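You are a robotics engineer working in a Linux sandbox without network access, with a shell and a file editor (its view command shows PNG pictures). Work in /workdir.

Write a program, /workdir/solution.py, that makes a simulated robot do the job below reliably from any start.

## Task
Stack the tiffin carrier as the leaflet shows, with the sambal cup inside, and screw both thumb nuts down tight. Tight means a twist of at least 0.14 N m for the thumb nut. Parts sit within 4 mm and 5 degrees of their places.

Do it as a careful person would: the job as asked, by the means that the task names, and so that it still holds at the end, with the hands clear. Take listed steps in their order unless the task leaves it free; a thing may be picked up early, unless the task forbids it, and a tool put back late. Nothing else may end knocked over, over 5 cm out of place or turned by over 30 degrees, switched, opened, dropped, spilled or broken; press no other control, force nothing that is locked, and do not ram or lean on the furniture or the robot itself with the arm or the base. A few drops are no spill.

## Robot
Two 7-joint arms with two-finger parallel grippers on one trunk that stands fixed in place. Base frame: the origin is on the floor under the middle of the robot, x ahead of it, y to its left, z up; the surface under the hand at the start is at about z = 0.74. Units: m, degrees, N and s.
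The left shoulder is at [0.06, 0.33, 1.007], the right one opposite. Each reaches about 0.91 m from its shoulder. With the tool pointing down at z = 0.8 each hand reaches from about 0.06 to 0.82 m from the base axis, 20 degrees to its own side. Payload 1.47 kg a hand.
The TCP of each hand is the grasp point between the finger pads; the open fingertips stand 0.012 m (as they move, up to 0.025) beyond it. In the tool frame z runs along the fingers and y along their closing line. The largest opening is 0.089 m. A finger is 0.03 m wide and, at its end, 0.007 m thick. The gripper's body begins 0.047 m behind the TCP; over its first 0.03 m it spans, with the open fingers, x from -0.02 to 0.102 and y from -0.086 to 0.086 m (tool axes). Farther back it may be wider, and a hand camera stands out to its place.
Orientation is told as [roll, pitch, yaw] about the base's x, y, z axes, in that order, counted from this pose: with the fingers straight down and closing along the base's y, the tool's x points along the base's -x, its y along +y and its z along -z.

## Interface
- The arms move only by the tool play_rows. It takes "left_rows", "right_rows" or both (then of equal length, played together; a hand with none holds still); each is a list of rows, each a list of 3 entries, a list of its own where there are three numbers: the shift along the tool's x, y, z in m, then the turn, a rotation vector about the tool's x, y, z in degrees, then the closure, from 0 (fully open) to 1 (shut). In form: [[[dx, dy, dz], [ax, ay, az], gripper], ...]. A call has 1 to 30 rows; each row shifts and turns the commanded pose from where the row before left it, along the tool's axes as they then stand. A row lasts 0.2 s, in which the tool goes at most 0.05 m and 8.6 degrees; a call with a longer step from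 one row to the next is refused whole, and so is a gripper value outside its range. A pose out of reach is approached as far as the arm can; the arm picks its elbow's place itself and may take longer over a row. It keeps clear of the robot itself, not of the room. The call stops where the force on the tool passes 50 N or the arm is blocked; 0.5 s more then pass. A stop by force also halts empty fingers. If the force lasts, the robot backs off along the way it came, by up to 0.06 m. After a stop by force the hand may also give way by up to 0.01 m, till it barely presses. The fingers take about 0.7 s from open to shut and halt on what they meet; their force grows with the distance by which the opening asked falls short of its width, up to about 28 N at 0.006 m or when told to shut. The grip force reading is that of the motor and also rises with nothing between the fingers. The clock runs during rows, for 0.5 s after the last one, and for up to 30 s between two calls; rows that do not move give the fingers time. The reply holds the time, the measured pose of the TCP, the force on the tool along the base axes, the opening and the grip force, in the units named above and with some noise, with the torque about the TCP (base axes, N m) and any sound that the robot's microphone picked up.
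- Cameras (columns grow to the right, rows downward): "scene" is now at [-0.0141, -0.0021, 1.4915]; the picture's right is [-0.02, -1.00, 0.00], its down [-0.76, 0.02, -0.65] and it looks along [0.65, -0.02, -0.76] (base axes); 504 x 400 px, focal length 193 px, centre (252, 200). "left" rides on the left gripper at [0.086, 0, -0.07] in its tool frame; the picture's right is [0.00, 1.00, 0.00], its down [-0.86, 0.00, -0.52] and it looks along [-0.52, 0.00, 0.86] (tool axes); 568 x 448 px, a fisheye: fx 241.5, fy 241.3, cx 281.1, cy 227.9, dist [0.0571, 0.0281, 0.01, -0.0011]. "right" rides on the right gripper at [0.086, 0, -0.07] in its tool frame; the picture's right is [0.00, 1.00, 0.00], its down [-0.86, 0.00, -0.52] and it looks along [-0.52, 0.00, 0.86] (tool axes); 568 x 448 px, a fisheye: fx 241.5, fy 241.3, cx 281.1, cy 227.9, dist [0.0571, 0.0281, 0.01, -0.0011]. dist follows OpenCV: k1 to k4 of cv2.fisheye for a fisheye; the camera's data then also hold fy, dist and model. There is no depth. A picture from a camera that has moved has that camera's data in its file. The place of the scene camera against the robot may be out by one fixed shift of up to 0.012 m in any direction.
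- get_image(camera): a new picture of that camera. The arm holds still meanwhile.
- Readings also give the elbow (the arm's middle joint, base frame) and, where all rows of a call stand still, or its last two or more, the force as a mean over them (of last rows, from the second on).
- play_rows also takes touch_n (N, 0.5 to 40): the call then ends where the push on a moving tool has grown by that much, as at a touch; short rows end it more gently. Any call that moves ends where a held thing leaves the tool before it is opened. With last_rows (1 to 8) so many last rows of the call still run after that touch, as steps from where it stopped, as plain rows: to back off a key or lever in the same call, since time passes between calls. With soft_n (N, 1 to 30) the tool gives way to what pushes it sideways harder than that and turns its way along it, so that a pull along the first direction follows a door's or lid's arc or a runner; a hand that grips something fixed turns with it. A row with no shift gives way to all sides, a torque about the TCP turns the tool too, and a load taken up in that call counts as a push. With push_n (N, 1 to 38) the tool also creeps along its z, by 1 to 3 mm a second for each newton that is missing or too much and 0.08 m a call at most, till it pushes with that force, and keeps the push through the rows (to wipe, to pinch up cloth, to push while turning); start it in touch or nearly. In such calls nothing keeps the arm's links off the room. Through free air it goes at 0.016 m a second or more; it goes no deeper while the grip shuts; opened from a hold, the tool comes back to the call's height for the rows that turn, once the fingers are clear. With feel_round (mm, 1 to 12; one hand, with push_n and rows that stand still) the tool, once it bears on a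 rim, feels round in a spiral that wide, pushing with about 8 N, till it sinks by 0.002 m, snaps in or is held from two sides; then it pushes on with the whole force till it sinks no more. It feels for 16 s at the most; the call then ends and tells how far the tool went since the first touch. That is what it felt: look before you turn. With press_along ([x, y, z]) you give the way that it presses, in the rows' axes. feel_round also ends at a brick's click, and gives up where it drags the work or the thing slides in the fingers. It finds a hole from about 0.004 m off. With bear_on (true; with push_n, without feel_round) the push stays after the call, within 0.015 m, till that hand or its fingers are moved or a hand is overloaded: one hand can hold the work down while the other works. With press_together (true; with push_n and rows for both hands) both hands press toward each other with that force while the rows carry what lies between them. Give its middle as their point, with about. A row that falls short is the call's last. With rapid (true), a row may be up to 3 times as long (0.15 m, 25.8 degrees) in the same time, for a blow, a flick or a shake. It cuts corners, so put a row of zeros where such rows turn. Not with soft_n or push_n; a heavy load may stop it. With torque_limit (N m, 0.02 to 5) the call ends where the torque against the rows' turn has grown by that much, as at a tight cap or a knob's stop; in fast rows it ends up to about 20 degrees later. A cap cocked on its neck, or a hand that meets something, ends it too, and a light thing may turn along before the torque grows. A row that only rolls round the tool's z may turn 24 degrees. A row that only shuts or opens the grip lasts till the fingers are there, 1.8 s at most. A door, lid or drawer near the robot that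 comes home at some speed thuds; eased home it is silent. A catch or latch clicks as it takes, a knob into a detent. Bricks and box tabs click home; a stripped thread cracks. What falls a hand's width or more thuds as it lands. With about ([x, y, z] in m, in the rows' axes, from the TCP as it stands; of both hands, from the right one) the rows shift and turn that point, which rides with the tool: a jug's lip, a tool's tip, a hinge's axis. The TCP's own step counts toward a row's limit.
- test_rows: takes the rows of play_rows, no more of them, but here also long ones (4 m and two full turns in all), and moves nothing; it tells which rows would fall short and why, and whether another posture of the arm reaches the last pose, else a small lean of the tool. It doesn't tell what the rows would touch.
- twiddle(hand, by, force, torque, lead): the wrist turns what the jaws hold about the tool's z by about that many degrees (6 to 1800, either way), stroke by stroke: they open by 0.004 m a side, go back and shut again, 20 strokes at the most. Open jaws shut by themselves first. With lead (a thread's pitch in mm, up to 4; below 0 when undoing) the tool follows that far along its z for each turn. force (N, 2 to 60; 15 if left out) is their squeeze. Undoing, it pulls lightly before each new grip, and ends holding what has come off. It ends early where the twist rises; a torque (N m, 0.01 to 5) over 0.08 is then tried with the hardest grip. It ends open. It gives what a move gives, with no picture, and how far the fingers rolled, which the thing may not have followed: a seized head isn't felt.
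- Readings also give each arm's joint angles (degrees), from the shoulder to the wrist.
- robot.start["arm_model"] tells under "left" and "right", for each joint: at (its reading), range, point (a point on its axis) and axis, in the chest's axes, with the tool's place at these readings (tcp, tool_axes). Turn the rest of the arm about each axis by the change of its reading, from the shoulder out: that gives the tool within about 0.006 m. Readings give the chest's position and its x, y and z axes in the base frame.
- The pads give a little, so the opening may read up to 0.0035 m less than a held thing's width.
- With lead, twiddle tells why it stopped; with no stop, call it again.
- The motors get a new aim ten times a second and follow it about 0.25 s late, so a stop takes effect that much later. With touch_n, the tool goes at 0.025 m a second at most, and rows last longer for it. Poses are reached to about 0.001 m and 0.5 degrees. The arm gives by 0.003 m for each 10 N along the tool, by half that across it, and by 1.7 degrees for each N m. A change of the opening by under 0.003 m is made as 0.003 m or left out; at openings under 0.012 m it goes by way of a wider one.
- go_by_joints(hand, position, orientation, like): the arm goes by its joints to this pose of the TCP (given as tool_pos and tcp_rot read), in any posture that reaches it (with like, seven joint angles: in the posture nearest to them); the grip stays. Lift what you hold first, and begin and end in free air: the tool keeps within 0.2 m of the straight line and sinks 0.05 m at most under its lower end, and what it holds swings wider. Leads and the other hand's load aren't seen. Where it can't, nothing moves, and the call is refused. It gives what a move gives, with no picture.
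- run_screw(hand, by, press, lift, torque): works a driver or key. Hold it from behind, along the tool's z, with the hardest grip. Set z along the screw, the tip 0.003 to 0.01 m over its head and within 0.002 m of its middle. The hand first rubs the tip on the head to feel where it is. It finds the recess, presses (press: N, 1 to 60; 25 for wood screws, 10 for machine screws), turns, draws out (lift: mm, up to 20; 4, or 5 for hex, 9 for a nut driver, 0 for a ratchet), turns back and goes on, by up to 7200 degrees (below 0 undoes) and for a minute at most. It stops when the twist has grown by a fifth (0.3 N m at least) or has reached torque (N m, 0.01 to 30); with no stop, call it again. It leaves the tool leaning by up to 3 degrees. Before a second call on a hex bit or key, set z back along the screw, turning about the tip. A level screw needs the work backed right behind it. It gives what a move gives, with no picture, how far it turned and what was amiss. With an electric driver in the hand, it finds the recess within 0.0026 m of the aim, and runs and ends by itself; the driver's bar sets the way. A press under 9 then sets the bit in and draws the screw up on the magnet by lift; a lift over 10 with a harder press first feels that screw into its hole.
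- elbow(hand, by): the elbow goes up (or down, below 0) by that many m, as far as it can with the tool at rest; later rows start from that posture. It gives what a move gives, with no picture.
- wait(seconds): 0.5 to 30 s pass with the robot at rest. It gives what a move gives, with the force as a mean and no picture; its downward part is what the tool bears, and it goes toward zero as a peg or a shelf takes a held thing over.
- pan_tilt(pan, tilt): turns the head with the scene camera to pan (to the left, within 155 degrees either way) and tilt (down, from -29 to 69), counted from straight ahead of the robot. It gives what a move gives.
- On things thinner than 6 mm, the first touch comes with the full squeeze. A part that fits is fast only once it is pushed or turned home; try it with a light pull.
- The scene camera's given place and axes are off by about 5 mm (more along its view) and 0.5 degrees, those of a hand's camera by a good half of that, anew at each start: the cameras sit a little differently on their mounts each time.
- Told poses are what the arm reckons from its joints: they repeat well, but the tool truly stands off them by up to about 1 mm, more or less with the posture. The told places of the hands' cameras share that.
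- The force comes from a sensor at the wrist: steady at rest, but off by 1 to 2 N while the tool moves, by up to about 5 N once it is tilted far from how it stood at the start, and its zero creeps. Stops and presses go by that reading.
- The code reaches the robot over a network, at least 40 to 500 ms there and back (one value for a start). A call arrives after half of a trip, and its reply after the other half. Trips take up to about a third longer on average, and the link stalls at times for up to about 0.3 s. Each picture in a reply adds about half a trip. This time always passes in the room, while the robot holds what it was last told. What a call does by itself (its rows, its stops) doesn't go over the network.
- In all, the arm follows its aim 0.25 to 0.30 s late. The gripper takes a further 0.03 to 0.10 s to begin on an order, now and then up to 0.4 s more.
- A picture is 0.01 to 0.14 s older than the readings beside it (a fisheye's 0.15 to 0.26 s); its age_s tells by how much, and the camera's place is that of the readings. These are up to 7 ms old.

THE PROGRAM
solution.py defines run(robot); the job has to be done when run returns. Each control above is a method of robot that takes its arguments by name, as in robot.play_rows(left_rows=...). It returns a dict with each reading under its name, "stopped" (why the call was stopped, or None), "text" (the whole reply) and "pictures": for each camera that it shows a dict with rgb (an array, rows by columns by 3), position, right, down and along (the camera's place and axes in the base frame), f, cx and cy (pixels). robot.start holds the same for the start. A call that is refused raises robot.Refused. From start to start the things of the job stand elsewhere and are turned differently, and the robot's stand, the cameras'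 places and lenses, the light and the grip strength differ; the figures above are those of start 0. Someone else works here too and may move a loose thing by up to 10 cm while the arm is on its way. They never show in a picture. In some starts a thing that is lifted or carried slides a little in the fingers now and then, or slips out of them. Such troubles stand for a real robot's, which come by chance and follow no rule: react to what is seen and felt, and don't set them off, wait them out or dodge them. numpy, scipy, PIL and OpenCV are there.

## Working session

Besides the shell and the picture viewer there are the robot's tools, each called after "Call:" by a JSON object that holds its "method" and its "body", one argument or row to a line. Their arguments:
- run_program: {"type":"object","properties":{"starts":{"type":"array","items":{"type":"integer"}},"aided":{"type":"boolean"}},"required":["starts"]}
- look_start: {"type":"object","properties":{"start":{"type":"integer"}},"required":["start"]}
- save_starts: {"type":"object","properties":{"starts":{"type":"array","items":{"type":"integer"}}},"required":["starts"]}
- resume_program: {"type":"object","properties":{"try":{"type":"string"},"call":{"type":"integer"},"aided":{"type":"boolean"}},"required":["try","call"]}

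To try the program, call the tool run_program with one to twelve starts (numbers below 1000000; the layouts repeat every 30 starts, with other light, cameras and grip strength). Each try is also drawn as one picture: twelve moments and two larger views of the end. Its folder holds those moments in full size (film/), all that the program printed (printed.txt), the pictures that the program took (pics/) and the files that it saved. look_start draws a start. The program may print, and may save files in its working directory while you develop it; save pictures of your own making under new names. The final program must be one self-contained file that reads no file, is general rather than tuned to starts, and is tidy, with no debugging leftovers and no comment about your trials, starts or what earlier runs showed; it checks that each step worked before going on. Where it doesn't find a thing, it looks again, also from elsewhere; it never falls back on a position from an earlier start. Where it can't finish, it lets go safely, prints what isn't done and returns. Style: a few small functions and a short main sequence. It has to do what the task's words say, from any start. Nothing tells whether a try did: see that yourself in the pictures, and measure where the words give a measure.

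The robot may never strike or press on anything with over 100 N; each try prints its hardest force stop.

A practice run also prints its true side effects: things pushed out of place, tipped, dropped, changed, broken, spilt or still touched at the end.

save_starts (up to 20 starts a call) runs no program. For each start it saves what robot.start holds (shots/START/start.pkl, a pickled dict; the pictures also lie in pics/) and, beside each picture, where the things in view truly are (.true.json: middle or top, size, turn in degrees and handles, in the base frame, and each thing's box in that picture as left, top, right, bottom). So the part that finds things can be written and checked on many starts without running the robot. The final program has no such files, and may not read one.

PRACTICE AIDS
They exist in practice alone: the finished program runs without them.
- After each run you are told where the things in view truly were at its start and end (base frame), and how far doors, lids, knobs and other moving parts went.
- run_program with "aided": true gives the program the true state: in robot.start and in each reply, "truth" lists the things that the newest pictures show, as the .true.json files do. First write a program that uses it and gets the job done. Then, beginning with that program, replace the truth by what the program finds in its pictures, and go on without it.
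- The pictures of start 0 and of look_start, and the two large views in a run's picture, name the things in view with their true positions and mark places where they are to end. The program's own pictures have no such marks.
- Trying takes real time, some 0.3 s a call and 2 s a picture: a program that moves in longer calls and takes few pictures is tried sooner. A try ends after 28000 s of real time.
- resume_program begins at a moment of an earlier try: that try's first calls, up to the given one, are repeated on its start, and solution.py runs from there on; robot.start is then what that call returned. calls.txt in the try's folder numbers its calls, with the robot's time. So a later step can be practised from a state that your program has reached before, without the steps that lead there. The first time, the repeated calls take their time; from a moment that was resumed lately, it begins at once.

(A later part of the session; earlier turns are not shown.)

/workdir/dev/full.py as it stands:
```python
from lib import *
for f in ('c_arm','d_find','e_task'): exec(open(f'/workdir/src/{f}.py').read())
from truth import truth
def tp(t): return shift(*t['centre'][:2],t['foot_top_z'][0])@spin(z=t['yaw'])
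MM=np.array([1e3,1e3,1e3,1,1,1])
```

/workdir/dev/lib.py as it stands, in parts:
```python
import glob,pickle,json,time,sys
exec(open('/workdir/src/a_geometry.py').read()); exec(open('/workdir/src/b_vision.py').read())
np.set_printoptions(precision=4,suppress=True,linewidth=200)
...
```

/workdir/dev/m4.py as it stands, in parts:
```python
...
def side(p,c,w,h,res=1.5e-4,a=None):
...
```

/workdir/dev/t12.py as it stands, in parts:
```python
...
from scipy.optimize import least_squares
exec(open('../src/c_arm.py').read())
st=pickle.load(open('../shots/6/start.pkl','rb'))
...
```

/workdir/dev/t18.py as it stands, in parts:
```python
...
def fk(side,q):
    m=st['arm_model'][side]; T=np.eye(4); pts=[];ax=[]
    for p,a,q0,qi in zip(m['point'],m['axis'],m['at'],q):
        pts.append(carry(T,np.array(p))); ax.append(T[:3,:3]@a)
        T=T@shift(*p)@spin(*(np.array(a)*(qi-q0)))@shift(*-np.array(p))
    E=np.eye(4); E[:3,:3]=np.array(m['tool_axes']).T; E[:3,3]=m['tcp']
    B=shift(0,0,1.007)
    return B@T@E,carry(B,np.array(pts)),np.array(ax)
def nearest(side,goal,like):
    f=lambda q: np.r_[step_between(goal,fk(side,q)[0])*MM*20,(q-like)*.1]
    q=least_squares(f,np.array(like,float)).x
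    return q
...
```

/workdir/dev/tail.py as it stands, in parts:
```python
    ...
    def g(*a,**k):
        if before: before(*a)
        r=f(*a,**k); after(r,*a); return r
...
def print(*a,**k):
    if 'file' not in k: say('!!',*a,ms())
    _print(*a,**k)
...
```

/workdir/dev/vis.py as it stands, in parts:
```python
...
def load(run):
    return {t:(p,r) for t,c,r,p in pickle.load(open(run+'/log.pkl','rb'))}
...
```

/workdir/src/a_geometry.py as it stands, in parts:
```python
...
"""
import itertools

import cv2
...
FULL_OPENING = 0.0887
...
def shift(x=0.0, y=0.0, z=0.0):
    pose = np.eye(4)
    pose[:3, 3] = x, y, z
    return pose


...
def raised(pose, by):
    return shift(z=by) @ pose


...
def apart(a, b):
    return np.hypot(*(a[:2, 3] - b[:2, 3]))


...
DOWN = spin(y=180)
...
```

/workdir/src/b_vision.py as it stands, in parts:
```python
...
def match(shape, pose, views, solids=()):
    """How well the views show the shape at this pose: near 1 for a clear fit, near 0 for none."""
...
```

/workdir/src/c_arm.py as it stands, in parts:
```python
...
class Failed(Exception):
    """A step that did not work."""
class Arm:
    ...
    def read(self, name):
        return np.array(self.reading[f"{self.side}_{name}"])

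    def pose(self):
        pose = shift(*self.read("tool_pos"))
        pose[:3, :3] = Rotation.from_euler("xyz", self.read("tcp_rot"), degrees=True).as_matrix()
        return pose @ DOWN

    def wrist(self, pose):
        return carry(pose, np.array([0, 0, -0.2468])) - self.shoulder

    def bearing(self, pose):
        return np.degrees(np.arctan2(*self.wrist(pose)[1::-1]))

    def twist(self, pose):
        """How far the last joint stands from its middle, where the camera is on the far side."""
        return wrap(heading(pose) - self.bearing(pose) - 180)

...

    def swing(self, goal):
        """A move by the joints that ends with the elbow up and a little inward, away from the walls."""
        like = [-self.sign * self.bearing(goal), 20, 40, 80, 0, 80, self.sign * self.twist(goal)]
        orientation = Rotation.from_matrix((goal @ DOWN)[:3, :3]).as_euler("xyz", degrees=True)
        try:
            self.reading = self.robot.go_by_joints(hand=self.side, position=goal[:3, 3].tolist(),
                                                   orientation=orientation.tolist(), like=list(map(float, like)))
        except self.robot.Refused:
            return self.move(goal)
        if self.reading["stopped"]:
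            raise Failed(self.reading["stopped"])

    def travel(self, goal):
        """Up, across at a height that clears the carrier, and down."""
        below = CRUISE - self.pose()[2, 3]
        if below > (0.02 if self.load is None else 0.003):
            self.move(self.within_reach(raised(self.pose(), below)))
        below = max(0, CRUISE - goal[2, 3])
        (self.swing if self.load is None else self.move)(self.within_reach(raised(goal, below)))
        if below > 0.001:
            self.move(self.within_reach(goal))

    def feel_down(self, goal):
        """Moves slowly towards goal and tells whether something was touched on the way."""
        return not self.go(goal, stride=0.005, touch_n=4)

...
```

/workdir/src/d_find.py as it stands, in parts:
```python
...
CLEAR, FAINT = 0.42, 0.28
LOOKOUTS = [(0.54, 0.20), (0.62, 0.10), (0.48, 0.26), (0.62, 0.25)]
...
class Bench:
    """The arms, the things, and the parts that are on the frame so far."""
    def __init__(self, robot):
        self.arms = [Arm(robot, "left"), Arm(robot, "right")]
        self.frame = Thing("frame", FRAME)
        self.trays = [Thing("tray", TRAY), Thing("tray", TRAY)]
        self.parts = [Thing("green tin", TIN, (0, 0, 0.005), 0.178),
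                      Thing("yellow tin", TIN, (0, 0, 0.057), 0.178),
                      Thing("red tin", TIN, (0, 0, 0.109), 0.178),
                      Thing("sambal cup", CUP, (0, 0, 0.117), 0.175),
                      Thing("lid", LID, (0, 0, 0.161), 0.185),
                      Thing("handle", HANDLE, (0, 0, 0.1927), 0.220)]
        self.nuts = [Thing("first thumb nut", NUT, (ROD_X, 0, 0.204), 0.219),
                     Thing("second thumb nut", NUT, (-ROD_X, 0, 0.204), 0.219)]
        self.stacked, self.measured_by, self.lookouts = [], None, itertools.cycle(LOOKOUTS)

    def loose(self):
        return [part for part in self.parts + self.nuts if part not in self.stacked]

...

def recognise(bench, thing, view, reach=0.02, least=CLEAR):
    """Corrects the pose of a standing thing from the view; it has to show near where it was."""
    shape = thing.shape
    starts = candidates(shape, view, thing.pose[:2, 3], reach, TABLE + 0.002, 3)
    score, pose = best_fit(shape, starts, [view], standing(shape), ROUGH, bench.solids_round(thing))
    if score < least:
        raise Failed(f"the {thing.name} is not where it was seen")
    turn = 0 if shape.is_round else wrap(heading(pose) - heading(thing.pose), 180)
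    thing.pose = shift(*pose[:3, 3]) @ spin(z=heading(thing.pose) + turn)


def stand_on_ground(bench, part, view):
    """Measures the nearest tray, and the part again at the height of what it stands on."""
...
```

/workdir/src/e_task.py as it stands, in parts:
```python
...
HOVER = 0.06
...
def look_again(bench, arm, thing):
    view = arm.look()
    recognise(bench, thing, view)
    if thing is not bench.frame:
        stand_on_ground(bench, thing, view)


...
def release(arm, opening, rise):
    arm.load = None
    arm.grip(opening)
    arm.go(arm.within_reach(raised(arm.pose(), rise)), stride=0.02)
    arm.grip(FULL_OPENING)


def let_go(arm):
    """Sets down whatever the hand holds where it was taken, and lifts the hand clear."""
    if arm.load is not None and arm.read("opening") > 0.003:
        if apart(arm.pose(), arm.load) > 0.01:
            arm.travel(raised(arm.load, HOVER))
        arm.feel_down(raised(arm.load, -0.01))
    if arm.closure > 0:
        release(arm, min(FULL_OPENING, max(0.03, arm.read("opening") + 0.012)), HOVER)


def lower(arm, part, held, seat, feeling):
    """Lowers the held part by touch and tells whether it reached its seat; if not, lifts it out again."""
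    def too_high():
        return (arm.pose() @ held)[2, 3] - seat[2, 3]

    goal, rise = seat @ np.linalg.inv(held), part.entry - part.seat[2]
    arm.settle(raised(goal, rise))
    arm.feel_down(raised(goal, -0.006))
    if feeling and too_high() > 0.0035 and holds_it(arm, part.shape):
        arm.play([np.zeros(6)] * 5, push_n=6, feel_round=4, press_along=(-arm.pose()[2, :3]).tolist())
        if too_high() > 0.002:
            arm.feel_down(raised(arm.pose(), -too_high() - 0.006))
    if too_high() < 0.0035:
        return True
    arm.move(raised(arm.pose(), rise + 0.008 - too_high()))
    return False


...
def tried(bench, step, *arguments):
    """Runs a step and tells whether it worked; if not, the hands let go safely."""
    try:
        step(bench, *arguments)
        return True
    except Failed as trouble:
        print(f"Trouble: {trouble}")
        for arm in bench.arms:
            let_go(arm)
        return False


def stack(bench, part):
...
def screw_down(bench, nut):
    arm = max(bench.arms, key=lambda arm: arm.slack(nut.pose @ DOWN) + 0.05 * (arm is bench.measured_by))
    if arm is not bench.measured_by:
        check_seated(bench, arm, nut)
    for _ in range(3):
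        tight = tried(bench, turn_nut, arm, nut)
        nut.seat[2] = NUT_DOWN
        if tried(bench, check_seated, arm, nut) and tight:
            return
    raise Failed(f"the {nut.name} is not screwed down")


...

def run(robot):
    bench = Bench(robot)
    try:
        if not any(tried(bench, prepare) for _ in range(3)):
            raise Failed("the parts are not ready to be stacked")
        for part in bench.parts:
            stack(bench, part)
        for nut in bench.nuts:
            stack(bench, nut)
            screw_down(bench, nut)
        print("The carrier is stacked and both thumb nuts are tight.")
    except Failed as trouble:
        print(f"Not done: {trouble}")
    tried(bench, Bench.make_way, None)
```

```bash
cd /workdir/dev && cat > t19.py <<'E'
from t18 import *
C=[(6,[-5.9, 18.9, -5.8, 87.3, 31.9, 73.2, -92.6]),(21,[46.5, -46.6, -35.3, 133.0, -24.8, 87.9, -32.8]),(21,[66.3, -39.0, -44.4, 126.4, -26.8, 84.3, -10.4]),(21,[47.3, -44.0, -35.0, 132.5, -24.1, 86.2, -30.4]),
(6,[19.3, -25.3, -8.0, 128.7, -3.3, 76.5, -19.8]),(6,[10.7, -34.2, -10.0, 134.1, -6.3, 80.4, -49.0]),(28,[-15.2, 22.7, 21.6, 79.6, -8.2, 79.1, 95.2]),(28,[-16.7, 22.4, 21.2, 79.0, -8.3, 79.7, 94.1])]
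for s,q in C:
    _,p,a=fk('left',q); print(s,p[3].round(3),a[3].round(2),(p[3]+.15*a[3]).round(3),(p[3]+.1*a[3]).round(3))
for s in range(30):
    o=[]
    for f in glob.glob(f'../shots/{s}/pics/*.true.json'):
        d=json.load(open(f)); d=d if isinstance(d,list) else d.get('things',d)
        o+=[(t['name'],tuple(t['centre'])) for t in d if 'tray' in t['name'] or 'lever' in t['name'] or 'leaflet' in t['name']]
    st=pickle.load(open(f'../shots/{s}/start.pkl','rb')); q=st['left_joint angles']; _,p,a=fk('left',q)
    print(s,sorted(set((n[:5],c[0],c[1]) for n,c in o)),'tip0 %.3f'%(p[3]+.15*a[3])[1],np.round(q[:3]))
E
python3 t19.py
```

```text
6 [0.203 0.35  1.267] [-0.2   0.98  0.03] [0.173 0.497 1.272] [0.183 0.448 1.271]
21 [-0.044  0.484  1.239] [ 0.32  0.85 -0.42] [0.003 0.611 1.177] [-0.012  0.569  1.197]
21 [0.031 0.487 1.258] [ 0.44  0.79 -0.44] [0.097 0.605 1.192] [0.075 0.565 1.214]
21 [-0.035  0.477  1.248] [ 0.32  0.86 -0.4 ] [0.013 0.606 1.188] [-0.003  0.563  1.208]
6 [-0.011  0.363  1.294] [ 0.21  0.98 -0.06] [0.02  0.509 1.285] [0.009 0.46  1.288]
6 [-0.058  0.362  1.278] [ 0.04  0.99 -0.1 ] [-0.052  0.511  1.264] [-0.054  0.461  1.269]
28 [0.218 0.353 1.259] [ 0.08  0.99 -0.14] [0.23  0.501 1.237] [0.226 0.451 1.244]
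28 [0.216 0.357 1.259] [ 0.05  0.99 -0.14] [0.224 0.505 1.239] [0.221 0.456 1.246]
0 [('beige', 0.563, 0.209), ('cream', 0.604, -0.36)] tip0 0.495 [ 39. -16. -15.]
1 [('beige', 0.57, 0.212), ('cream', 0.599, -0.355)] tip0 0.487 [ 40. -14. -14.]
2 [('beige', 0.677, 0.309), ('cream', 0.694, -0.249)] tip0 0.573 [ 54. -29. -41.]
3 [('beige', 0.678, 0.219), ('cream', 0.696, -0.346)] tip0 0.547 [ 74. -22. -52.]
4 [('beige', 0.621, 0.216), ('cream', 0.628, -0.35)] tip0 0.507 [ 38. -19. -16.]
5 [('beige', 0.623, 0.274)] tip0 0.550 [ 56. -23. -40.]
6 [] tip0 0.502 [ 25. -29.   2.]
7 [('beige', 0.63, 0.27), ('cream', 0.628, -0.301)] tip0 0.550 [ 49. -29. -25.]
8 [('hall ', 0.189, 0.722)] tip0 0.324 [-47. -37.  -8.]
9 [('beige', 0.674, 0.274), ('hall ', 0.189, 0.622)] tip0 0.569 [ 55. -28. -40.]
10 [('beige', 0.616, 0.308), ('cream', 0.642, -0.247)] tip0 0.582 [ 70. -29. -54.]
11 [('beige', 0.671, 0.315)] tip0 0.597 [ 75. -32. -59.]
12 [('beige', 0.63, 0.22)] tip0 0.519 [ 38. -23. -16.]
13 [('beige', 0.677, 0.264), ('cream', 0.684, -0.293)] tip0 0.578 [ 78. -36. -44.]
14 [('beige', 0.68, 0.22)] tip0 0.542 [ 55. -22. -36.]
15 [('beige', 0.629, 0.21), ('cream', 0.648, -0.346)] tip0 0.488 [ 40. -14. -14.]
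16 [('beige', 0.627, 0.373), ('cream', 0.63, -0.2)] tip0 0.377 [-60. -23.  47.]
17 [('beige', 0.669, 0.269), ('hall ', 0.189, 0.622)] tip0 0.581 [ 73. -30. -53.]
18 [('beige', 0.627, 0.36)] tip0 0.610 [ 63. -41. -44.]
19 [('beige', 0.573, 0.309), ('cream', 0.58, -0.25)] tip0 0.617 [ 64. -47. -35.]
20 [('cream', 0.63, -0.204)] tip0 0.602 [ 65. -42. -35.]
21 [] tip0 0.558 [ 58. -34. -22.]
22 [('beige', 0.633, 0.314)] tip0 0.334 [-66. -31.  47.]
23 [('beige', 0.634, 0.306)] tip0 0.611 [ 75. -46. -42.]
24 [('beige', 0.63, 0.37), ('cream', 0.642, -0.204)] tip0 0.417 [-64. -15.  46.]
25 [('beige', 0.637, 0.272), ('cream', 0.63, -0.3)] tip0 0.507 [ 38. -19. -15.]
26 [('beige', 0.635, 0.223), ('cream', 0.639, -0.358)] tip0 0.520 [ 71. -19. -41.]
27 [('beige', 0.588, 0.263), ('cream', 0.584, -0.299)] tip0 0.511 [ 37. -21. -15.]
28 [('beige', 0.58, 0.17), ('cream', 0.594, -0.406), ('tiffi', 0.853, 0.142)] tip0 0.464 [ 51.  -8. -22.]
29 [('beige', 0.615, 0.274)] tip0 0.589 [ 77. -37. -45.]
```

```bash
cd /workdir/runs && for r in 014_start2 014_start17 014_start12; do echo == $r; grep -A1 -E '^[0-9]+ twiddle' $r/trace.txt | sed -E 's/J=\[.*e=\[[^]]*\]//; s/\{.*\}//; s/hardest press[^|]*\|//; s/stops so far: [0-9]+//' | grep -v '^--' | cut -c1-330; done; cat 01[2-4]*/trace.txt | grep -oE '\| [a-zA-Z][^|]*' | sed -E 's/[0-9.]+/N/g' | sort | uniq -c | sort -rn | head -30; python3 - <<'E'
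import pickle
print([ (s,)+tuple(pickle.load(open(f'../shots/{s}/start.pkl','rb'))[h+'_tool_pos'][2] for h in('left','right')) for s in range(30)])
E
```

```text
== 014_start2
334 twiddle l n=0  t=540.5 p=[0.5325, -0.0197, 0.9729] r=[0.2, 0.5, -14.5] F=[-0.4, -0.2, -0.5] T=[0.04, -0.07, -0.02] o=0.0413 g=0.2  
      | fingers rolled: 720.0 | strokes: 5
338 twiddle l n=0  t=588.8 p=[0.5318, -0.0196, 0.9706] r=[0.0, 0.3, -14.9] F=[-0.5, -0.1, 0.3] T=[0.02, -0.08, -0.01] o=0.0413 g=0.0  
      | fingers rolled: 720.0 | strokes: 5
342 twiddle l n=0  t=644.9 p=[0.5318, -0.0203, 0.9688] r=[-0.1, -0.6, 46.1] F=[-0.6, -0.3, 0.1] T=[0.05, -0.09, -0.02] o=0.0416 g=0.1  the twist at the wrist rose to the torque asked for
      | fingers rolled: 673.0 | strokes: 6 | stopped: the twist at the wrist rose to the torque asked for
394 twiddle l n=0  t=759.5 p=[0.6428, 0.091, 0.972] r=[-0.5, 0.1, -15.0] F=[-0.5, -0.4, 0.1] T=[0.08, -0.07, -0.01] o=0.0419 g=0.1  
      | fingers rolled: 720.0 | strokes: 5
398 twiddle l n=0  t=808.0 p=[0.6424, 0.0911, 0.9701] r=[-0.4, 0.2, -14.8] F=[-0.6, -0.5, -0.3] T=[0.09, -0.1, -0.01] o=0.0419 g=0.0  
      | fingers rolled: 720.0 | strokes: 5
402 twiddle l n=0  t=863.5 p=[0.6421, 0.0907, 0.9678] r=[-0.5, -0.4, 43.0] F=[-0.4, -0.1, 0.0] T=[0.01, -0.07, 0.0] o=0.0419 g=0.0  the twist at the wrist rose to the torque asked for
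      | fingers rolled: 670.0 | strokes: 6 | stopped: the twist at the wrist rose to the torque asked for
== 014_start17
363 twiddle r n=0  t=702.6 p=[0.5622, -0.0617, 0.9717] r=[0.5, -0.1, -179.2] F=[-0.4, -0.3, 0.5] T=[0.04, -0.05, 0.0] o=0.042 g=0.0  
      | fingers rolled: 720.0 | strokes: 6
366 twiddle r n=0  t=753.5 p=[0.5619, -0.062, 0.9703] r=[0.5, 0.5, -179.0] F=[-0.5, -0.1, 0.5] T=[0.02, -0.07, 0.0] o=0.042 g=0.1  
      | fingers rolled: 720.0 | strokes: 6
369 twiddle r n=0  t=805.8 p=[0.5615, -0.0619, 0.9676] r=[0.2, 0.6, -179.2] F=[-0.1, -0.3, 0.3] T=[0.03, 0.0, -0.01] o=0.0416 g=0.0  
      | fingers rolled: 720.0 | strokes: 6
372 twiddle r n=0  t=820.2 p=[0.5617, -0.0618, 0.9676] r=[0.1, 0.0, 165.4] F=[0.2, -0.3, 0.1] T=[0.03, 0.04, 0.0] o=0.0412 g=0.1  the twist at the wrist rose to the torque asked for
      | fingers rolled: 10.0 | strokes: 2 | stopped: the twist at the wrist rose to the torque asked for
433 twiddle l n=0  t=965.5 p=[0.6376, 0.0747, 0.9716] r=[0.6, 0.3, 0.5] F=[0.0, 0.0, -0.3] T=[-0.02, 0.0, 0.0] o=0.0416 g=0.0  
      | fingers rolled: 720.0 | strokes: 5
437 twiddle l n=0  t=1014.7 p=[0.638, 0.0757, 0.9697] r=[-0.1, -0.3, 0.4] F=[0.2, 0.1, -0.4] T=[-0.02, 0.04, -0.01] o=0.0416 g=0.1  
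      | fingers rolled: 720.0 | strokes: 5
441 twiddle l n=0  t=1064.1 p=[0.6377, 0.0756, 0.9684] r=[-0.3, -0.8, 0.9] F=[0.3, 0.1, -0.4] T=[-0.03, 0.05, -0.02] o=0.0412 g=0.1  
      | fingers rolled: 720.0 | strokes: 5
445 twiddle l n=0  t=1083.7 p=[0.6381, 0.0757, 0.9674] r=[0.0, 0.2, 170.4] F=[0.4, 0.2, -0.5] T=[-0.03, 0.05, -0.01] o=0.0412 g=0.0  the twist at the wrist rose to the torque asked for
      | fingers rolled: 1.0 | strokes: 2 | stopped: the twist at the wrist rose to the torque asked for
== 014_start12
329 twiddle l n=0  t=556.8 p=[0.6275, 0.0315, 0.9734] r=[-0.3, 0.0, -6.0] F=[1.2, -0.3, -0.6] T=[0.04, 0.16, 0.0] o=0.0412 g=0.0  
      | fingers rolled: 720.0 | strokes: 5
332 twiddle l n=0  t=604.4 p=[0.6286, 0.0318, 0.9695] r=[0.1, 0.5, -6.3] F=[1.3, -0.4, -0.3] T=[0.05, 0.17, 0.01] o=0.0412 g=0.1  
      | fingers rolled: 720.0 | strokes: 5
335 twiddle l n=0  t=658.9 p=[0.629, 0.0323, 0.9676] r=[0.7, 0.4, 55.2] F=[1.4, -0.2, -0.9] T=[0.04, 0.2, 0.0] o=0.0412 g=0.1  the twist at the wrist rose to the torque asked for
      | fingers rolled: 673.0 | strokes: 6 | stopped: the twist at the wrist rose to the torque asked for
395 twiddle r n=0  t=802.1 p=[0.5376, -0.0956, 0.9729] r=[0.6, 0.0, 174.2] F=[0.4, -0.5, 1.6] T=[0.04, 0.07, -0.01] o=0.0412 g=0.0  
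      | fingers rolled: 720.0 | strokes: 6
398 twiddle r n=0  t=854.0 p=[0.5372, -0.0971, 0.9684] r=[-1.0, 0.3, 174.7] F=[0.1, -0.7, 1.8] T=[0.08, 0.02, -0.01] o=0.0412 g=0.1  
      | fingers rolled: 720.0 | strokes: 6
402 twiddle r n=0  t=914.1 p=[0.5366, -0.0969, 0.969] r=[0.8, -0.8, 170.4] F=[0.3, -0.5, 1.4] T=[0.06, 0.05, -0.01] o=0.0412 g=0.1  the twist at the wrist rose to the torque asked for
      | fingers rolled: 681.0 | strokes: 7 | stopped: the twist at the wrist rose to the torque asked for
   1123 | left joints allow a turn about the tool's z of: [N, -N]
    637 | right joints allow a turn about the tool's z of: [N, -N]
     90 | left joints allow a turn about the tool's z of: [N, -N] 
     62 | stopped in row N (left hand): the force on the tool changed by as much as was asked; the commanded pose now lies on the row's line, as far along as the tool got
     61 | hardest press of base, trunk or arm so far: N N 
     48 | stops so far: N
     31 | stopped in row N (right hand): the force on the tool changed by as much as was asked; the commanded pose now lies on the row's line, as far along as the tool got
     31 | right joints allow a turn about the tool's z of: [N, -N] 
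     31 | fingers rolled: N 
     22 | strokes: N
     19 | the left forearm leant on something, up to N N 
     15 | stops so far: N 
      9 | strokes: N 
      9 | stopped: the twist at the wrist rose to the torque asked for
      6 | stopped in row N (left hand): it sank and bears again, or is held from two sides; the commanded pose is now the measured one
      5 | stopped in row N (left hand): the arm was blocked; the commanded pose is now the measured one
      5 | stopped in row N (left hand): the arm was blocked (forearm on something outside); the commanded pose is now the measured one
      5 | stopped (left hand): the arm was blocked (forearm on something outside); the commanded pose is now the measured one
      3 | the left tool went since the first touch: [-N, N, -N] 
      1 | the left tool went since the first touch: [N, N, -N] 
      1 | the left tool went since the first touch: [N, N, -N]
      1 | the left tool went since the first touch: [N, -N, -N] 
      1 | the left tool went since the first touch: [-N, -N, -N] 
      1 | the left tool went since the first touch: [-N, -N, -N]
      1 | the left forearm leant on something, up to N N
      1 | stopped in row N (left hand): the held thing left the tool; the commanded pose is now the measured one
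[(0, 0.9996, 1.0033), (1, 1.0215, 1.0412), (2, 1.0348, 1.0447), (3, 1.0326, 1.0512), (4, 1.0201, 1.0746), (5, 1.0016, 1.078), (6, 1.0971, 1.0838), (7, 1.1031, 1.0344), (8, 1.0617, 1.1024), (9, 1.0223, 1.1002), (10, 1.0065, 1.0252), (11, 0.9999, 0.9951), (12, 1.0487, 1.0453), (13, 1.0899, 1.0429), (14, 1.0502, 1.0446), (15, 1.0345, 1.0244), (16, 1.0672, 1.0045), (17, 1.0318, 1.0685), (18, 1.0473, 1.0992), (19, 1.0881, 1.0795), (20, 1.105, 1.0469), (21, 1.1053, 1.0813), (22, 1.0819, 1.0906), (23, 1.075, 1.068), (24, 1.0273, 1.0323), (25, 1.0819, 1.0125), (26, 1.0359, 1.0114), (27, 1.091, 1.0597), (28, 0.9981, 1.0648), (29, 1.0415, 1.0719)]
```

```bash
cd /workdir && python3 - <<'E'
p='src/c_arm.py'; s=open(p).read()
old=s[s.index('    def swing'):s.index('        orientation = Rotation')]
new='''    def posture(self, pose):
        """Rough joint angles for the pose that keep the elbow from swinging out to the side."""
        x, y, z = self.wrist(pose)
        out, turn = np.hypot(x, y) - 0.076, -self.sign * self.bearing(pose)
        span = min(np.hypot(out, z), 0.648)
        lean = 80 - np.degrees(np.arctan2(z, out) + np.arccos((span ** 2 - 0.0347) / (0.5954 * span)))
        first = np.sign(lean) * max(np.sign(lean) * turn, np.clip(2 * abs(lean) - 20, 0, 25))
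        return [float(angle) for angle in (first, lean, turn - first, 100 - lean, 0, 75, self.sign * self.twist(pose))]

    def swing(self, goal):
        """A move by the joints, or a straight one where that is refused."""
'''
s=s.replace(old,new).replace("like=list(map(float, like))","like=self.posture(goal)")
s=s.replace("if below > (0.02 if self.load is None else 0.003):","if below > (0.035 if self.load is None else 0.003):")
open(p,'w').write(s)
p='src/e_task.py'; s=open(p).read()
s=s.replace("""    arm.feel_down(raised(goal, -0.006))
    if feeling and""","""    for _ in range(3):
        if too_high() > 0.0035:
            arm.feel_down(raised(goal, -0.006))
    if feeling and""")
s=s.replace("""    recognise(bench, thing, view)
    if thing is not bench.frame:
        stand_on_ground(bench, thing, view)
""","""    recognise(bench, thing, view, 0.02, FAINT if thing is bench.frame else CLEAR)
    if thing is not bench.frame:
        stand_on_ground(bench, thing, view)
""")
open(p,'w').write(s)
p='src/d_find.py'; s=open(p).read()
s=s.replace("def recognise(bench, thing, view, reach=0.02, least=CLEAR):","def recognise(bench, thing, view, reach, least):")
open(p,'w').write(s)
E
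cd dev && cat > t20.py <<'E'
from t18 import *
import re,ast
class R: start=st
A={h:Arm(R,h) for h in('left','right')}
seen=set()
for r in ('014_start28','014_start12'):
    for l in open(f'../runs/{r}/trace.txt'):
        m=re.match(r"(\d+) go_by_joints \w n=0 (\{.*?\}) .*J=(\[.*?\]) e=(\[.*?\])",l)
        if m:
            k=ast.literal_eval(m[2]); g=shift(*k['position']); g[:3,:3]=Rotation.from_euler('xyz',k['orientation'],degrees=True).as_matrix(); g=g@DOWN
            key=(k['hand'],)+tuple(np.round(np.array(k['position'])/.03))
            if key in seen or k['hand']=='right': continue
            seen.add(key); like=A[k['hand']].posture(g)
            q=nearest(k['hand'],g,like); _,pts,ax=fk(k['hand'],q)
            print(m[1],k['hand'][0],np.round(k['position'],2),np.round(like).astype(int),'model',q.round().astype(int),pts[3].round(2),(pts[3]+.15*ax[3]).round(3))
E
python3 t20.py
```

```text
3 l [0.49 0.21 1.05] [-25 -25  40 125   0  75   0] model [-19 -27  29 133  19  50 -15] [-0.02  0.28  1.29] [0.001 0.421 1.322]
6 l [0.48 0.3  1.05] [ -2 -11   6 111   0  75   0] model [ -2 -11   6 115   1  76  -1] [0.05 0.32 1.3 ] [0.062 0.474 1.308]
11 l [ 0.55 -0.04  1.02] [37 29  0 71  0 75 48] model [37 29  0 68  0 83 48] [0.21 0.22 1.24] [0.301 0.336 1.238]
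34 l [ 0.55 -0.08  1.02] [ 40  37   0  63   0  75 -90] model [ 40  37   0  56   0  87 -90] [0.23 0.19 1.21] [0.324 0.306 1.21 ]
78 l [0.57 0.12 1.05] [  0  -4  22 104   0  75   0] model [  0  -2  22 113   1  47  -1] [0.1  0.31 1.3 ] [0.153 0.449 1.304]
86 l [0.43 0.27 1.05] [-25 -40  34 140   0  75   0] model [-16 -41  20 143  19  55 -16] [-0.09  0.27  1.26] [-0.087  0.417  1.293]
143 l [0.61 0.3  1.02] [11 15 -8 85  0 75  3] model [10 15 -8 88  2 77  1] [0.19 0.32 1.28] [0.192 0.466 1.281]
146 l [0.62 0.31 1.02] [11 16 -9 84  0 75  2] model [10 16 -9 88  2 77  1] [0.19 0.32 1.28] [0.193 0.465 1.281]
179 l [0.61 0.16 1.02] [22 21 -5 79  0 75 17] model [21 21 -5 80  2 79 16] [0.21 0.28 1.26] [0.248 0.422 1.266]
182 l [0.62 0.16 1.02] [23 21 -5 79  0 75 17] model [22 21 -5 80  2 79 16] [0.21 0.28 1.26] [0.249 0.421 1.266]
215 l [0.49 0.17 1.02] [  0  -3  20 103   0  75  20] model [  0  -3  20 111   1  72  19] [0.09 0.31 1.3 ] [0.144 0.454 1.305]
335 l [0.5  0.04 1.02] [ 33   9   0  91   0  75 123] model [ 33   9   0  97   0  75 123] [0.14 0.28 1.29] [0.223 0.403 1.288]
369 l [ 0.6  -0.02  1.02] [33 38  0 62  0 75 24] model [33 38  0 54  0 88 24] [0.25 0.21 1.21] [0.327 0.337 1.207]
395 l [0.64 0.34 1.02] [ 23  21 -24  79   0  75  89] model [ 17  23 -23  80   9  79  84] [0.22 0.3  1.26] [0.204 0.453 1.282]
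396 l [ 0.55 -0.07  1.02] [39 36  0 64  0 75 45] model [39 36  0 57  0 87 45] [0.23 0.19 1.21] [0.322 0.309 1.212]
403 l [0.57 0.26 1.05] [ -3 -11  11 111   0  75   0] model [ -3 -10  10 121   3  47  -2] [0.06 0.32 1.3 ] [0.08  0.47  1.309]
31 l [ 0.58 -0.03  1.02] [ 35  36   0  64   0  75 -90] model [ 35  36   0  58   0  87 -90] [0.24 0.21 1.21] [0.321 0.331 1.214]
41 l [0.48 0.27 1.05] [ -1 -10   9 110   0  75   0] model [ -1 -11   9 115   2  76  -1] [0.06 0.32 1.3 ] [0.076 0.471 1.309]
96 l [0.66 0.36 1.02] [ 25  27 -28  73   0  75  -3] model [ 15  29 -25  72  12  82  -9] [0.24 0.3  1.24] [0.222 0.45  1.273]
131 l [0.66 0.21 1.02] [ 25  30 -13  70   0  75  11] model [ 20  30 -12  67   6  83   8] [0.24 0.28 1.24] [0.267 0.423 1.251]
166 l [0.54 0.22 1.02] [13  3  0 97  0 75 13] model [ 13   3   0 103   0  73  13] [0.13 0.31 1.3 ] [0.16  0.461 1.297]
286 l [0.49 0.39 1.02] [ -9  -8   0 108   0  75 -69] model [ -9  -8   0 117   0  72 -69] [0.07 0.33 1.3 ] [0.046 0.48  1.305]
322 l [0.63 0.03 1.02] [28 38  0 62  0 75 22] model [28 38  0 54  0 88 22] [0.26 0.23 1.21] [0.325 0.36  1.207]
346 l [0.52 0.09 1.02] [ 28   7   0  93   0  75 118] model [ 28   7   0  99   0  74 118] [0.14 0.29 1.29] [0.207 0.423 1.292]
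```

```bash
cd /workdir && python3 - <<'E'
p='src/e_task.py'; s=open(p).read()
old=s[s.index('def let_go'):s.index('def lower')]
new='''def let_go(arm):
    """Sets down whatever the hand holds, where it was taken if that can be reached, and lifts the hand clear."""
    if arm.carries() and apart(arm.pose(), arm.load) > 0.01:
        with contextlib.suppress(Failed):
            arm.travel(raised(arm.load, HOVER))
    if arm.carries():
        arm.feel_down(raised(arm.pose(), (arm.load - arm.pose())[2, 3] - 0.01))
    if arm.closure > 0:
        release(arm, min(FULL_OPENING, max(0.03, arm.read("opening") + 0.012)), HOVER)


'''
s=s.replace(old,new)
s=s.replace("""    except Failed as trouble:
        print(f"Trouble: {trouble}")""","""    except (Failed, bench.robot.Refused) as trouble:
        print(f"Trouble: {trouble}")""")
s=s.replace("""        if tried(bench, check_seated, arm, nut) and tight:
            return
""","""        if tried(bench, check_seated, arm, nut) and tight:
            return bench.tightened.append(nut)
""")
old=s[s.index('def run(robot)'):]
new='''def assemble(bench):
    if not any(tried(bench, prepare) for _ in range(3)):
        raise Failed("the parts are not ready to be stacked")
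    for part in bench.parts:
        stack(bench, part)
    for nut in bench.nuts:
        stack(bench, nut)
        screw_down(bench, nut)


def run(robot):
    bench = Bench(robot)
    tried(bench, assemble)
    tried(bench, Bench.make_way, None)
    undone = [f"put on the {part.name}" for part in bench.loose()]
    undone += [f"tighten the {nut.name}" for nut in bench.nuts if nut not in bench.tightened]
    print("Not done: " + ", ".join(undone) if undone else "The carrier is stacked and both thumb nuts are tight.")
'''
s=s.replace(old,new); open(p,'w').write(s)
p='src/c_arm.py'; s=open(p).read()
s=s.replace('''    def wrist(self, pose):''','''    def carries(self):
        return self.load is not None and self.read("opening") > 0.003

    def wrist(self, pose):''')
open(p,'w').write(s)
p='src/d_find.py'; s=open(p).read()
s=s.replace('''        self.arms = [Arm(robot, "left"), Arm(robot, "right")]''','''        self.robot, self.arms = robot, [Arm(robot, "left"), Arm(robot, "right")]''')
s=s.replace("self.stacked, self.measured_by, self.lookouts = [], None, itertools.cycle(LOOKOUTS)","self.stacked, self.tightened = [], []\n        self.measured_by, self.lookouts = None, itertools.cycle(LOOKOUTS)")
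open(p,'w').write(s)
p='src/a_geometry.py'; s=open(p).read()
s=s.replace("import itertools\n","import contextlib\nimport itertools\n"); open(p,'w').write(s)
E
dev/mk.sh src/*.py dev/harness.py dev/tail.py
cat > dev/sum.sh <<'E'
#!/bin/bash
# short digest of runs
for r in /workdir/runs/$1*; do echo "== $(basename $r) $(tail -1 $r/dev.txt | cut -c1-60) maxelbow $(grep -E '^[0-9]+ [a-z_]+ l ' $r/trace.txt | grep -oE 'e=\[[^]]*\]' | awk -F, '{if($2>m)m=$2}END{print m}') leant $(grep -c 'leant on' $r/trace.txt) touch2 $(grep -c 'lower False' $r/dev.txt)"; grep -E '!!|Traceback' $r/dev.txt | head -n -1 | cut -c1-170; done
E
chmod +x dev/sum.sh
```

```text
1103 solution.py
```

Call:
{"method": "run_program", "body": {
  "starts": [58,36,51,38,41,55,33,54],
  "aided": true
}}

```text
start 58: the program ran to its end; ended at 799 s after 441 calls; force stops 0; side effects: none; picture: runs/015_start58/film.png
truly, at the start (base frame, m): carrier frame middle [0.56, -0.117, 0.847], turned -80.0 degrees; green tiffin tin middle [0.627, -0.473, 0.773], turned 2.0 degrees; yellow tiffin tin middle [0.615, 0.245, 0.773], turned 0.0 degrees; red tiffin tin middle [0.615, 0.095, 0.773], turned 0.0 degrees; sambal cup middle [0.495, 0.17, 0.761], turned 180.0 degrees; tiffin lid middle [0.646, -0.329, 0.76], turned -178.0 degrees; carrying handle middle [0.498, -0.39, 0.769], turned -88.0 degrees; thumb nut middle [0.644, 0.338, 0.748], turned 12.0 degrees; thumb nut middle [0.498, 0.038, 0.752], turned -90.0 degrees; cream tray middle [0.594, -0.406, 0.747], turned -88.0 degrees; beige tray middle [0.58, 0.17, 0.747], turned -90.0 degrees
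truly, at the end (base frame, m): carrier frame middle [0.547, -0.079, 0.847], turned -134.0 degrees; green tiffin tin middle [0.547, -0.079, 0.774], turned 46.0 degrees; yellow tiffin tin middle [0.546, -0.079, 0.826], turned 46.0 degrees; red tiffin tin middle [0.547, -0.079, 0.878], turned 46.0 degrees; tiffin lid middle [0.547, -0.08, 0.917], turned -164.0 degrees; carrying handle middle [0.547, -0.08, 0.958], turned 46.0 degrees; thumb nut middle [0.644, 0.338, 0.748], turned 12.0 degrees; thumb nut middle [0.601, -0.023, 0.946], turned -164.0 degrees; beige tray middle [0.58, 0.17, 0.747], turned -90.0 degrees; cream tray middle [0.594, -0.406, 0.747], turned -88.0 degrees; tiffin leaflet middle [0.853, 0.142, 0.873], turned -84.0 degrees
truly, parts that move: hall door lever turns from 0 (shut) to 40 (open) degrees: -0 at the start, -0 to -0 on the way, -0 at the end
Trouble: the second thumb nut is not where it was seen
Trouble: the second thumb nut does not sit in its place
Trouble: the second thumb nut is not where it was seen
Trouble: the second thumb nut does not sit in its place
Trouble: the second thumb nut is not where it was seen
Trouble: the second thumb nut does not sit in its place
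Trouble: the second thumb nut is not where it was seen
Trouble: the second thumb nut does not sit in its place
Trouble: the second thumb nut is not where it was seen
Trouble: the second thumb nut does not sit in its place
Trouble: the second thumb nut is not on the carrier
Not done: put on the second thumb nut, tighten the second thumb nut

start 36: the program ran to its end; ended at 937 s after 423 calls; force stops 0; side effects: none; picture: runs/015_start36/film.png
truly, at the start (base frame, m): carrier frame middle [0.645, -0.113, 0.847], turned -139.0 degrees; green tiffin tin middle [0.71, -0.468, 0.773], turned 0.0 degrees; yellow tiffin tin middle [0.715, 0.245, 0.773], turned 0.0 degrees; red tiffin tin middle [0.715, 0.095, 0.773], turned 0.0 degrees; sambal cup middle [0.595, 0.17, 0.761], turned 180.0 degrees; tiffin lid middle [0.735, -0.325, 0.76], turned 180.0 degrees; carrying handle middle [0.585, -0.38, 0.769], turned -90.0 degrees; thumb nut middle [0.555, 0.337, 0.748], turned -103.0 degrees; thumb nut middle [0.585, 0.085, 0.752], turned 180.0 degrees; beige tray middle [0.68, 0.17, 0.747], turned -90.0 degrees; hall door lever middle [0.189, 0.522, 1.021], turned to -0.0 degrees (shut 0.0, open 40.0)
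truly, at the end (base frame, m): carrier frame middle [0.585, -0.077, 0.847], turned -129.0 degrees; green tiffin tin middle [0.586, -0.077, 0.774], turned 51.0 degrees; yellow tiffin tin middle [0.586, -0.078, 0.826], turned 51.0 degrees; red tiffin tin middle [0.585, -0.078, 0.878], turned 51.0 degrees; tiffin lid middle [0.585, -0.078, 0.917], turned -160.0 degrees; carrying handle middle [0.586, -0.078, 0.958], turned 51.0 degrees; thumb nut middle [0.536, -0.138, 0.946], turned -113.0 degrees; thumb nut middle [0.635, -0.017, 0.946], turned 113.0 degrees; cream tray middle [0.68, -0.4, 0.747], turned -90.0 degrees; beige tray middle [0.68, 0.17, 0.747], turned -90.0 degrees; hall door lever middle [0.189, 0.522, 1.021], turned to -0.0 degrees (shut 0.0, open 40.0)
truly, parts that move: hall door lever turns from 0 (shut) to 40 (open) degrees: -0 at the start, -0 to -0 on the way, -0 at the end
The carrier is stacked and both thumb nuts are tight.

start 51: the program ran to its end; ended at 1030 s after 432 calls; force stops 0; side effects: none; picture: runs/015_start51/film.png
truly, at the start (base frame, m): carrier frame middle [0.757, -0.014, 0.847], turned 131.0 degrees; green tiffin tin middle [0.76, -0.368, 0.773], turned 0.0 degrees; yellow tiffin tin middle [0.76, 0.348, 0.773], turned -3.0 degrees; red tiffin tin middle [0.752, 0.198, 0.773], turned -3.0 degrees; sambal cup middle [0.636, 0.28, 0.761], turned 177.0 degrees; tiffin lid middle [0.755, -0.228, 0.76], turned -91.0 degrees; carrying handle middle [0.635, -0.28, 0.769], turned -90.0 degrees; thumb nut middle [0.63, 0.365, 0.752], turned 177.0 degrees; thumb nut middle [0.602, 0.149, 0.752], turned 79.0 degrees; beige tray middle [0.721, 0.275, 0.747], turned -93.0 degrees; cream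 tray middle [0.73, -0.3, 0.747], turned -90.0 degrees
truly, at the end (base frame, m): carrier frame middle [0.636, 0.004, 0.847], turned 61.0 degrees; green tiffin tin middle [0.635, 0.003, 0.774], turned 61.0 degrees; yellow tiffin tin middle [0.637, 0.003, 0.826], turned 61.0 degrees; red tiffin tin middle [0.636, 0.003, 0.878], turned 61.0 degrees; tiffin lid middle [0.637, 0.004, 0.917], turned -63.0 degrees; carrying handle middle [0.636, 0.003, 0.958], turned -119.0 degrees; thumb nut middle [0.673, 0.072, 0.946], turned -147.0 degrees; thumb nut middle [0.598, -0.064, 0.946], turned -97.0 degrees; beige tray middle [0.721, 0.275, 0.747], turned -93.0 degrees; cream tray middle [0.73, -0.3, 0.747], turned -90.0 degrees; hall door lever middle [0.239, 0.622, 1.021], turned to -0.0 degrees (shut 0.0, open 40.0)
truly, parts that move: hall door lever turns from 0 (shut) to 40 (open) degrees: -0 at the start, -0 to -0 on the way, -0 at the end
The carrier is stacked and both thumb nuts are tight.

start 38: the program ran to its end; ended at 288 s after 88 calls; force stops 0; side effects: none; picture: runs/015_start38/film.png
truly, at the start (base frame, m): carrier frame middle [0.72, 0.084, 0.847], turned -164.0 degrees; green tiffin tin middle [0.739, -0.281, 0.773], turned 12.0 degrees; yellow tiffin tin middle [0.715, 0.445, 0.773], turned 0.0 degrees; red tiffin tin middle [0.715, 0.295, 0.773], turned 0.0 degrees; sambal cup middle [0.595, 0.37, 0.761], turned 180.0 degrees; tiffin lid middle [0.75, -0.125, 0.76], turned -180.0 degrees; carrying handle middle [0.6, -0.18, 0.769], turned -90.0 degrees; thumb nut middle [0.585, 0.285, 0.752], turned 180.0 degrees; beige tray middle [0.68, 0.37, 0.747], turned -90.0 degrees
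truly, at the end (base frame, m): carrier frame middle [0.72, 0.084, 0.847], turned -164.0 degrees; green tiffin tin middle [0.739, -0.281, 0.773], turned 12.0 degrees; yellow tiffin tin middle [0.715, 0.445, 0.773], turned 0.0 degrees; red tiffin tin middle [0.715, 0.295, 0.773], turned 0.0 degrees; sambal cup middle [0.595, 0.37, 0.761], turned 180.0 degrees; tiffin lid middle [0.75, -0.125, 0.76], turned -180.0 degrees; carrying handle middle [0.6, -0.18, 0.769], turned -90.0 degrees; thumb nut middle [0.746, 0.537, 0.748], turned 69.0 degrees; thumb nut middle [0.585, 0.285, 0.752], turned 180.0 degrees; cream tray middle [0.695, -0.2, 0.747], turned -90.0 degrees; beige tray middle [0.68, 0.37, 0.747], turned -90.0 degrees
truly, parts that move: hall door lever turns from 0 (shut) to 40 (open) degrees: -0 at the start, -0 to -0 on the way, -0 at the end
Trouble: cannot find the second thumb nut
Trouble: cannot find the second thumb nut
Trouble: cannot find the second thumb nut
Trouble: the parts are not ready to be stacked
Not done: put on the green tin, put on the yellow tin, put on the red tin, put on the sambal cup, put on the lid, put on the handle, put on the first thumb nut, put on the second thumb nut, tighten the first thumb nut, tighten the second thumb nut

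start 41: the program ran to its end; ended at 1024 s after 465 calls; force stops 0; side effects: none; picture: runs/015_start41/film.png
truly, at the start (base frame, m): carrier frame middle [0.733, 0.019, 0.847], turned -96.0 degrees; green tiffin tin middle [0.711, -0.325, 0.773], turned 5.0 degrees; yellow tiffin tin middle [0.702, 0.392, 0.773], turned 3.0 degrees; red tiffin tin middle [0.71, 0.242, 0.773], turned 3.0 degrees; sambal cup middle [0.586, 0.31, 0.761], turned -177.0 degrees; tiffin lid middle [0.725, -0.18, 0.76], turned -175.0 degrees; carrying handle middle [0.58, -0.247, 0.769], turned -85.0 degrees; thumb nut middle [0.581, 0.225, 0.752], turned -177.0 degrees; cream tray middle [0.676, -0.259, 0.747], turned -85.0 degrees
truly, at the end (base frame, m): carrier frame middle [0.585, 0.021, 0.847], turned -94.0 degrees; green tiffin tin middle [0.586, 0.02, 0.774], turned -94.0 degrees; yellow tiffin tin middle [0.584, 0.021, 0.826], turned -94.0 degrees; red tiffin tin middle [0.585, 0.02, 0.878], turned -94.0 degrees; tiffin lid middle [0.586, 0.02, 0.917], turned -124.0 degrees; carrying handle middle [0.585, 0.022, 0.958], turned -94.0 degrees; thumb nut middle [0.58, -0.057, 0.946], turned 26.0 degrees; thumb nut middle [0.589, 0.098, 0.946], turned 119.0 degrees; beige tray middle [0.671, 0.315, 0.747], turned -87.0 degrees; cream tray middle [0.676, -0.259, 0.747], turned -85.0 degrees
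Trouble: the fingers do not close on the second thumb nut
Trouble: the second thumb nut does not sit in its place
The carrier is stacked and both thumb nuts are tight.

start 55: the program ran to its end; ended at 749 s after 390 calls; force stops 0; side effects: none; picture: runs/015_start55/film.png
truly, at the start (base frame, m): carrier frame middle [0.607, -0.005, 0.847], turned 161.0 degrees; green tiffin tin middle [0.66, -0.368, 0.773], turned 0.0 degrees; yellow tiffin tin middle [0.67, 0.348, 0.773], turned 2.0 degrees; red tiffin tin middle [0.674, 0.198, 0.773], turned 2.0 degrees; sambal cup middle [0.552, 0.269, 0.761], turned -178.0 degrees; tiffin lid middle [0.685, -0.225, 0.76], turned 180.0 degrees; carrying handle middle [0.535, -0.28, 0.769], turned -90.0 degrees; thumb nut middle [0.54, 0.354, 0.752], turned -178.0 degrees; thumb nut middle [0.531, 0.147, 0.752], turned -175.0 degrees; beige tray middle [0.637, 0.272, 0.747], turned -88.0 degrees
truly, at the end (base frame, m): carrier frame middle [0.536, 0.03, 0.847], turned 159.0 degrees; green tiffin tin middle [0.537, 0.029, 0.774], turned -21.0 degrees; yellow tiffin tin middle [0.537, 0.029, 0.826], turned -21.0 degrees; red tiffin tin middle [0.537, 0.03, 0.878], turned -21.0 degrees; tiffin lid middle [0.536, 0.03, 0.917], turned -171.0 degrees; carrying handle middle [0.537, 0.03, 0.958], turned 159.0 degrees; thumb nut middle [0.54, 0.354, 0.752], turned -178.0 degrees; thumb nut middle [0.463, 0.058, 0.946], turned 72.0 degrees; cream tray middle [0.63, -0.3, 0.747], turned -90.0 degrees; beige tray middle [0.637, 0.272, 0.747], turned -88.0 degrees; hall door lever middle [0.139, 0.622, 1.021], turned to -0.0 degrees (shut 0.0, open 40.0)
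truly, parts that move: hall door lever turns from 0 (shut) to 40 (open) degrees: -0 at the start, -0 to -0 on the way, -0 at the end
Trouble: the first thumb nut does not sit in its place
Trouble: the first thumb nut does not sit in its place
Trouble: the first thumb nut does not sit in its place
Trouble: the first thumb nut is not screwed down
Not done: put on the second thumb nut, tighten the first thumb nut, tighten the second thumb nut

start 33: the program ran to its end; ended at 1125 s after 471 calls; force stops 0; side effects: none; picture: runs/015_start33/film.png
truly, at the start (base frame, m): carrier frame middle [0.649, -0.058, 0.847], turned 133.0 degrees; green tiffin tin middle [0.722, -0.415, 0.773], turned -4.0 degrees; yellow tiffin tin middle [0.712, 0.295, 0.773], turned 1.0 degrees; red tiffin tin middle [0.714, 0.145, 0.773], turned 1.0 degrees; sambal cup middle [0.593, 0.218, 0.761], turned -179.0 degrees; tiffin lid middle [0.755, -0.274, 0.76], turned 176.0 degrees; carrying handle middle [0.602, -0.32, 0.769], turned -94.0 degrees; thumb nut middle [0.582, 0.303, 0.752], turned -179.0 degrees; thumb nut middle [0.584, 0.133, 0.752], turned -179.0 degrees; beige tray middle [0.678, 0.219, 0.747], turned -89.0 degrees; cream tray middle [0.696, -0.346, 0.747], turned -94.0 degrees
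truly, at the end (base frame, m): carrier frame middle [0.582, -0.022, 0.847], turned 40.0 degrees; green tiffin tin middle [0.582, -0.023, 0.774], turned 40.0 degrees; yellow tiffin tin middle [0.582, -0.021, 0.826], turned 40.0 degrees; red tiffin tin middle [0.583, -0.021, 0.878], turned 40.0 degrees; tiffin lid middle [0.582, -0.022, 0.917], turned -170.0 degrees; carrying handle middle [0.583, -0.022, 0.958], turned -141.0 degrees; thumb nut middle [0.642, 0.027, 0.946], turned 174.0 degrees; thumb nut middle [0.522, -0.072, 0.946], turned 111.0 degrees; beige tray middle [0.678, 0.219, 0.747], turned -89.0 degrees; cream tray middle [0.696, -0.346, 0.747], turned -94.0 degrees
truly, parts that move: hall door lever turns from 0 (shut) to 40 (open) degrees: -0 at the start, -0 to -0 on the way, -0 at the end
Trouble: the second thumb nut does not sit in its place
Trouble: the second thumb nut does not sit in its place
The carrier is stacked and both thumb nuts are tight.

start 54: the program ran to its end; ended at 1109 s after 526 calls; force stops 0; side effects: none; picture: runs/015_start54/film.png
truly, at the start (base frame, m): carrier frame middle [0.634, 0.068, 0.847], turned 98.0 degrees; green tiffin tin middle [0.672, -0.272, 0.773], turned 0.0 degrees; yellow tiffin tin middle [0.665, 0.445, 0.773], turned 0.0 degrees; red tiffin tin middle [0.665, 0.295, 0.773], turned 0.0 degrees; sambal cup middle [0.545, 0.37, 0.761], turned -180.0 degrees; tiffin lid middle [0.697, -0.129, 0.76], turned -180.0 degrees; carrying handle middle [0.553, -0.243, 0.769], turned 87.0 degrees; thumb nut middle [0.579, 0.539, 0.748], turned 39.0 degrees; thumb nut middle [0.533, 0.243, 0.752], turned -98.0 degrees; cream tray middle [0.642, -0.204, 0.747], turned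 -90.0 degrees; beige tray middle [0.63, 0.37, 0.747], turned -90.0 degrees
truly, at the end (base frame, m): carrier frame middle [0.57, 0.067, 0.847], turned 99.0 degrees; green tiffin tin middle [0.569, 0.066, 0.774], turned 99.0 degrees; yellow tiffin tin middle [0.57, 0.067, 0.826], turned -81.0 degrees; red tiffin tin middle [0.571, 0.066, 0.878], turned -81.0 degrees; tiffin lid middle [0.57, 0.067, 0.917], turned 159.0 degrees; carrying handle middle [0.571, 0.066, 0.958], turned 99.0 degrees; thumb nut middle [0.583, -0.01, 0.946], turned -101.0 degrees; thumb nut middle [0.557, 0.144, 0.946], turned 121.0 degrees; beige tray middle [0.63, 0.37, 0.747], turned -90.0 degrees; cream tray middle [0.642, -0.204, 0.747], turned -90.0 degrees
Trouble: the green tin is not where it was seen
Trouble: the green tin does not sit in its place
Trouble: the sambal cup is not where it was seen
Trouble: the sambal cup does not sit in its place
Trouble: the sambal cup is not where it was seen
Trouble: the sambal cup does not sit in its place
Trouble: the second thumb nut is not where it was seen
Trouble: the second thumb nut does not sit in its place
The carrier is stacked and both thumb nuts are tight.
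```

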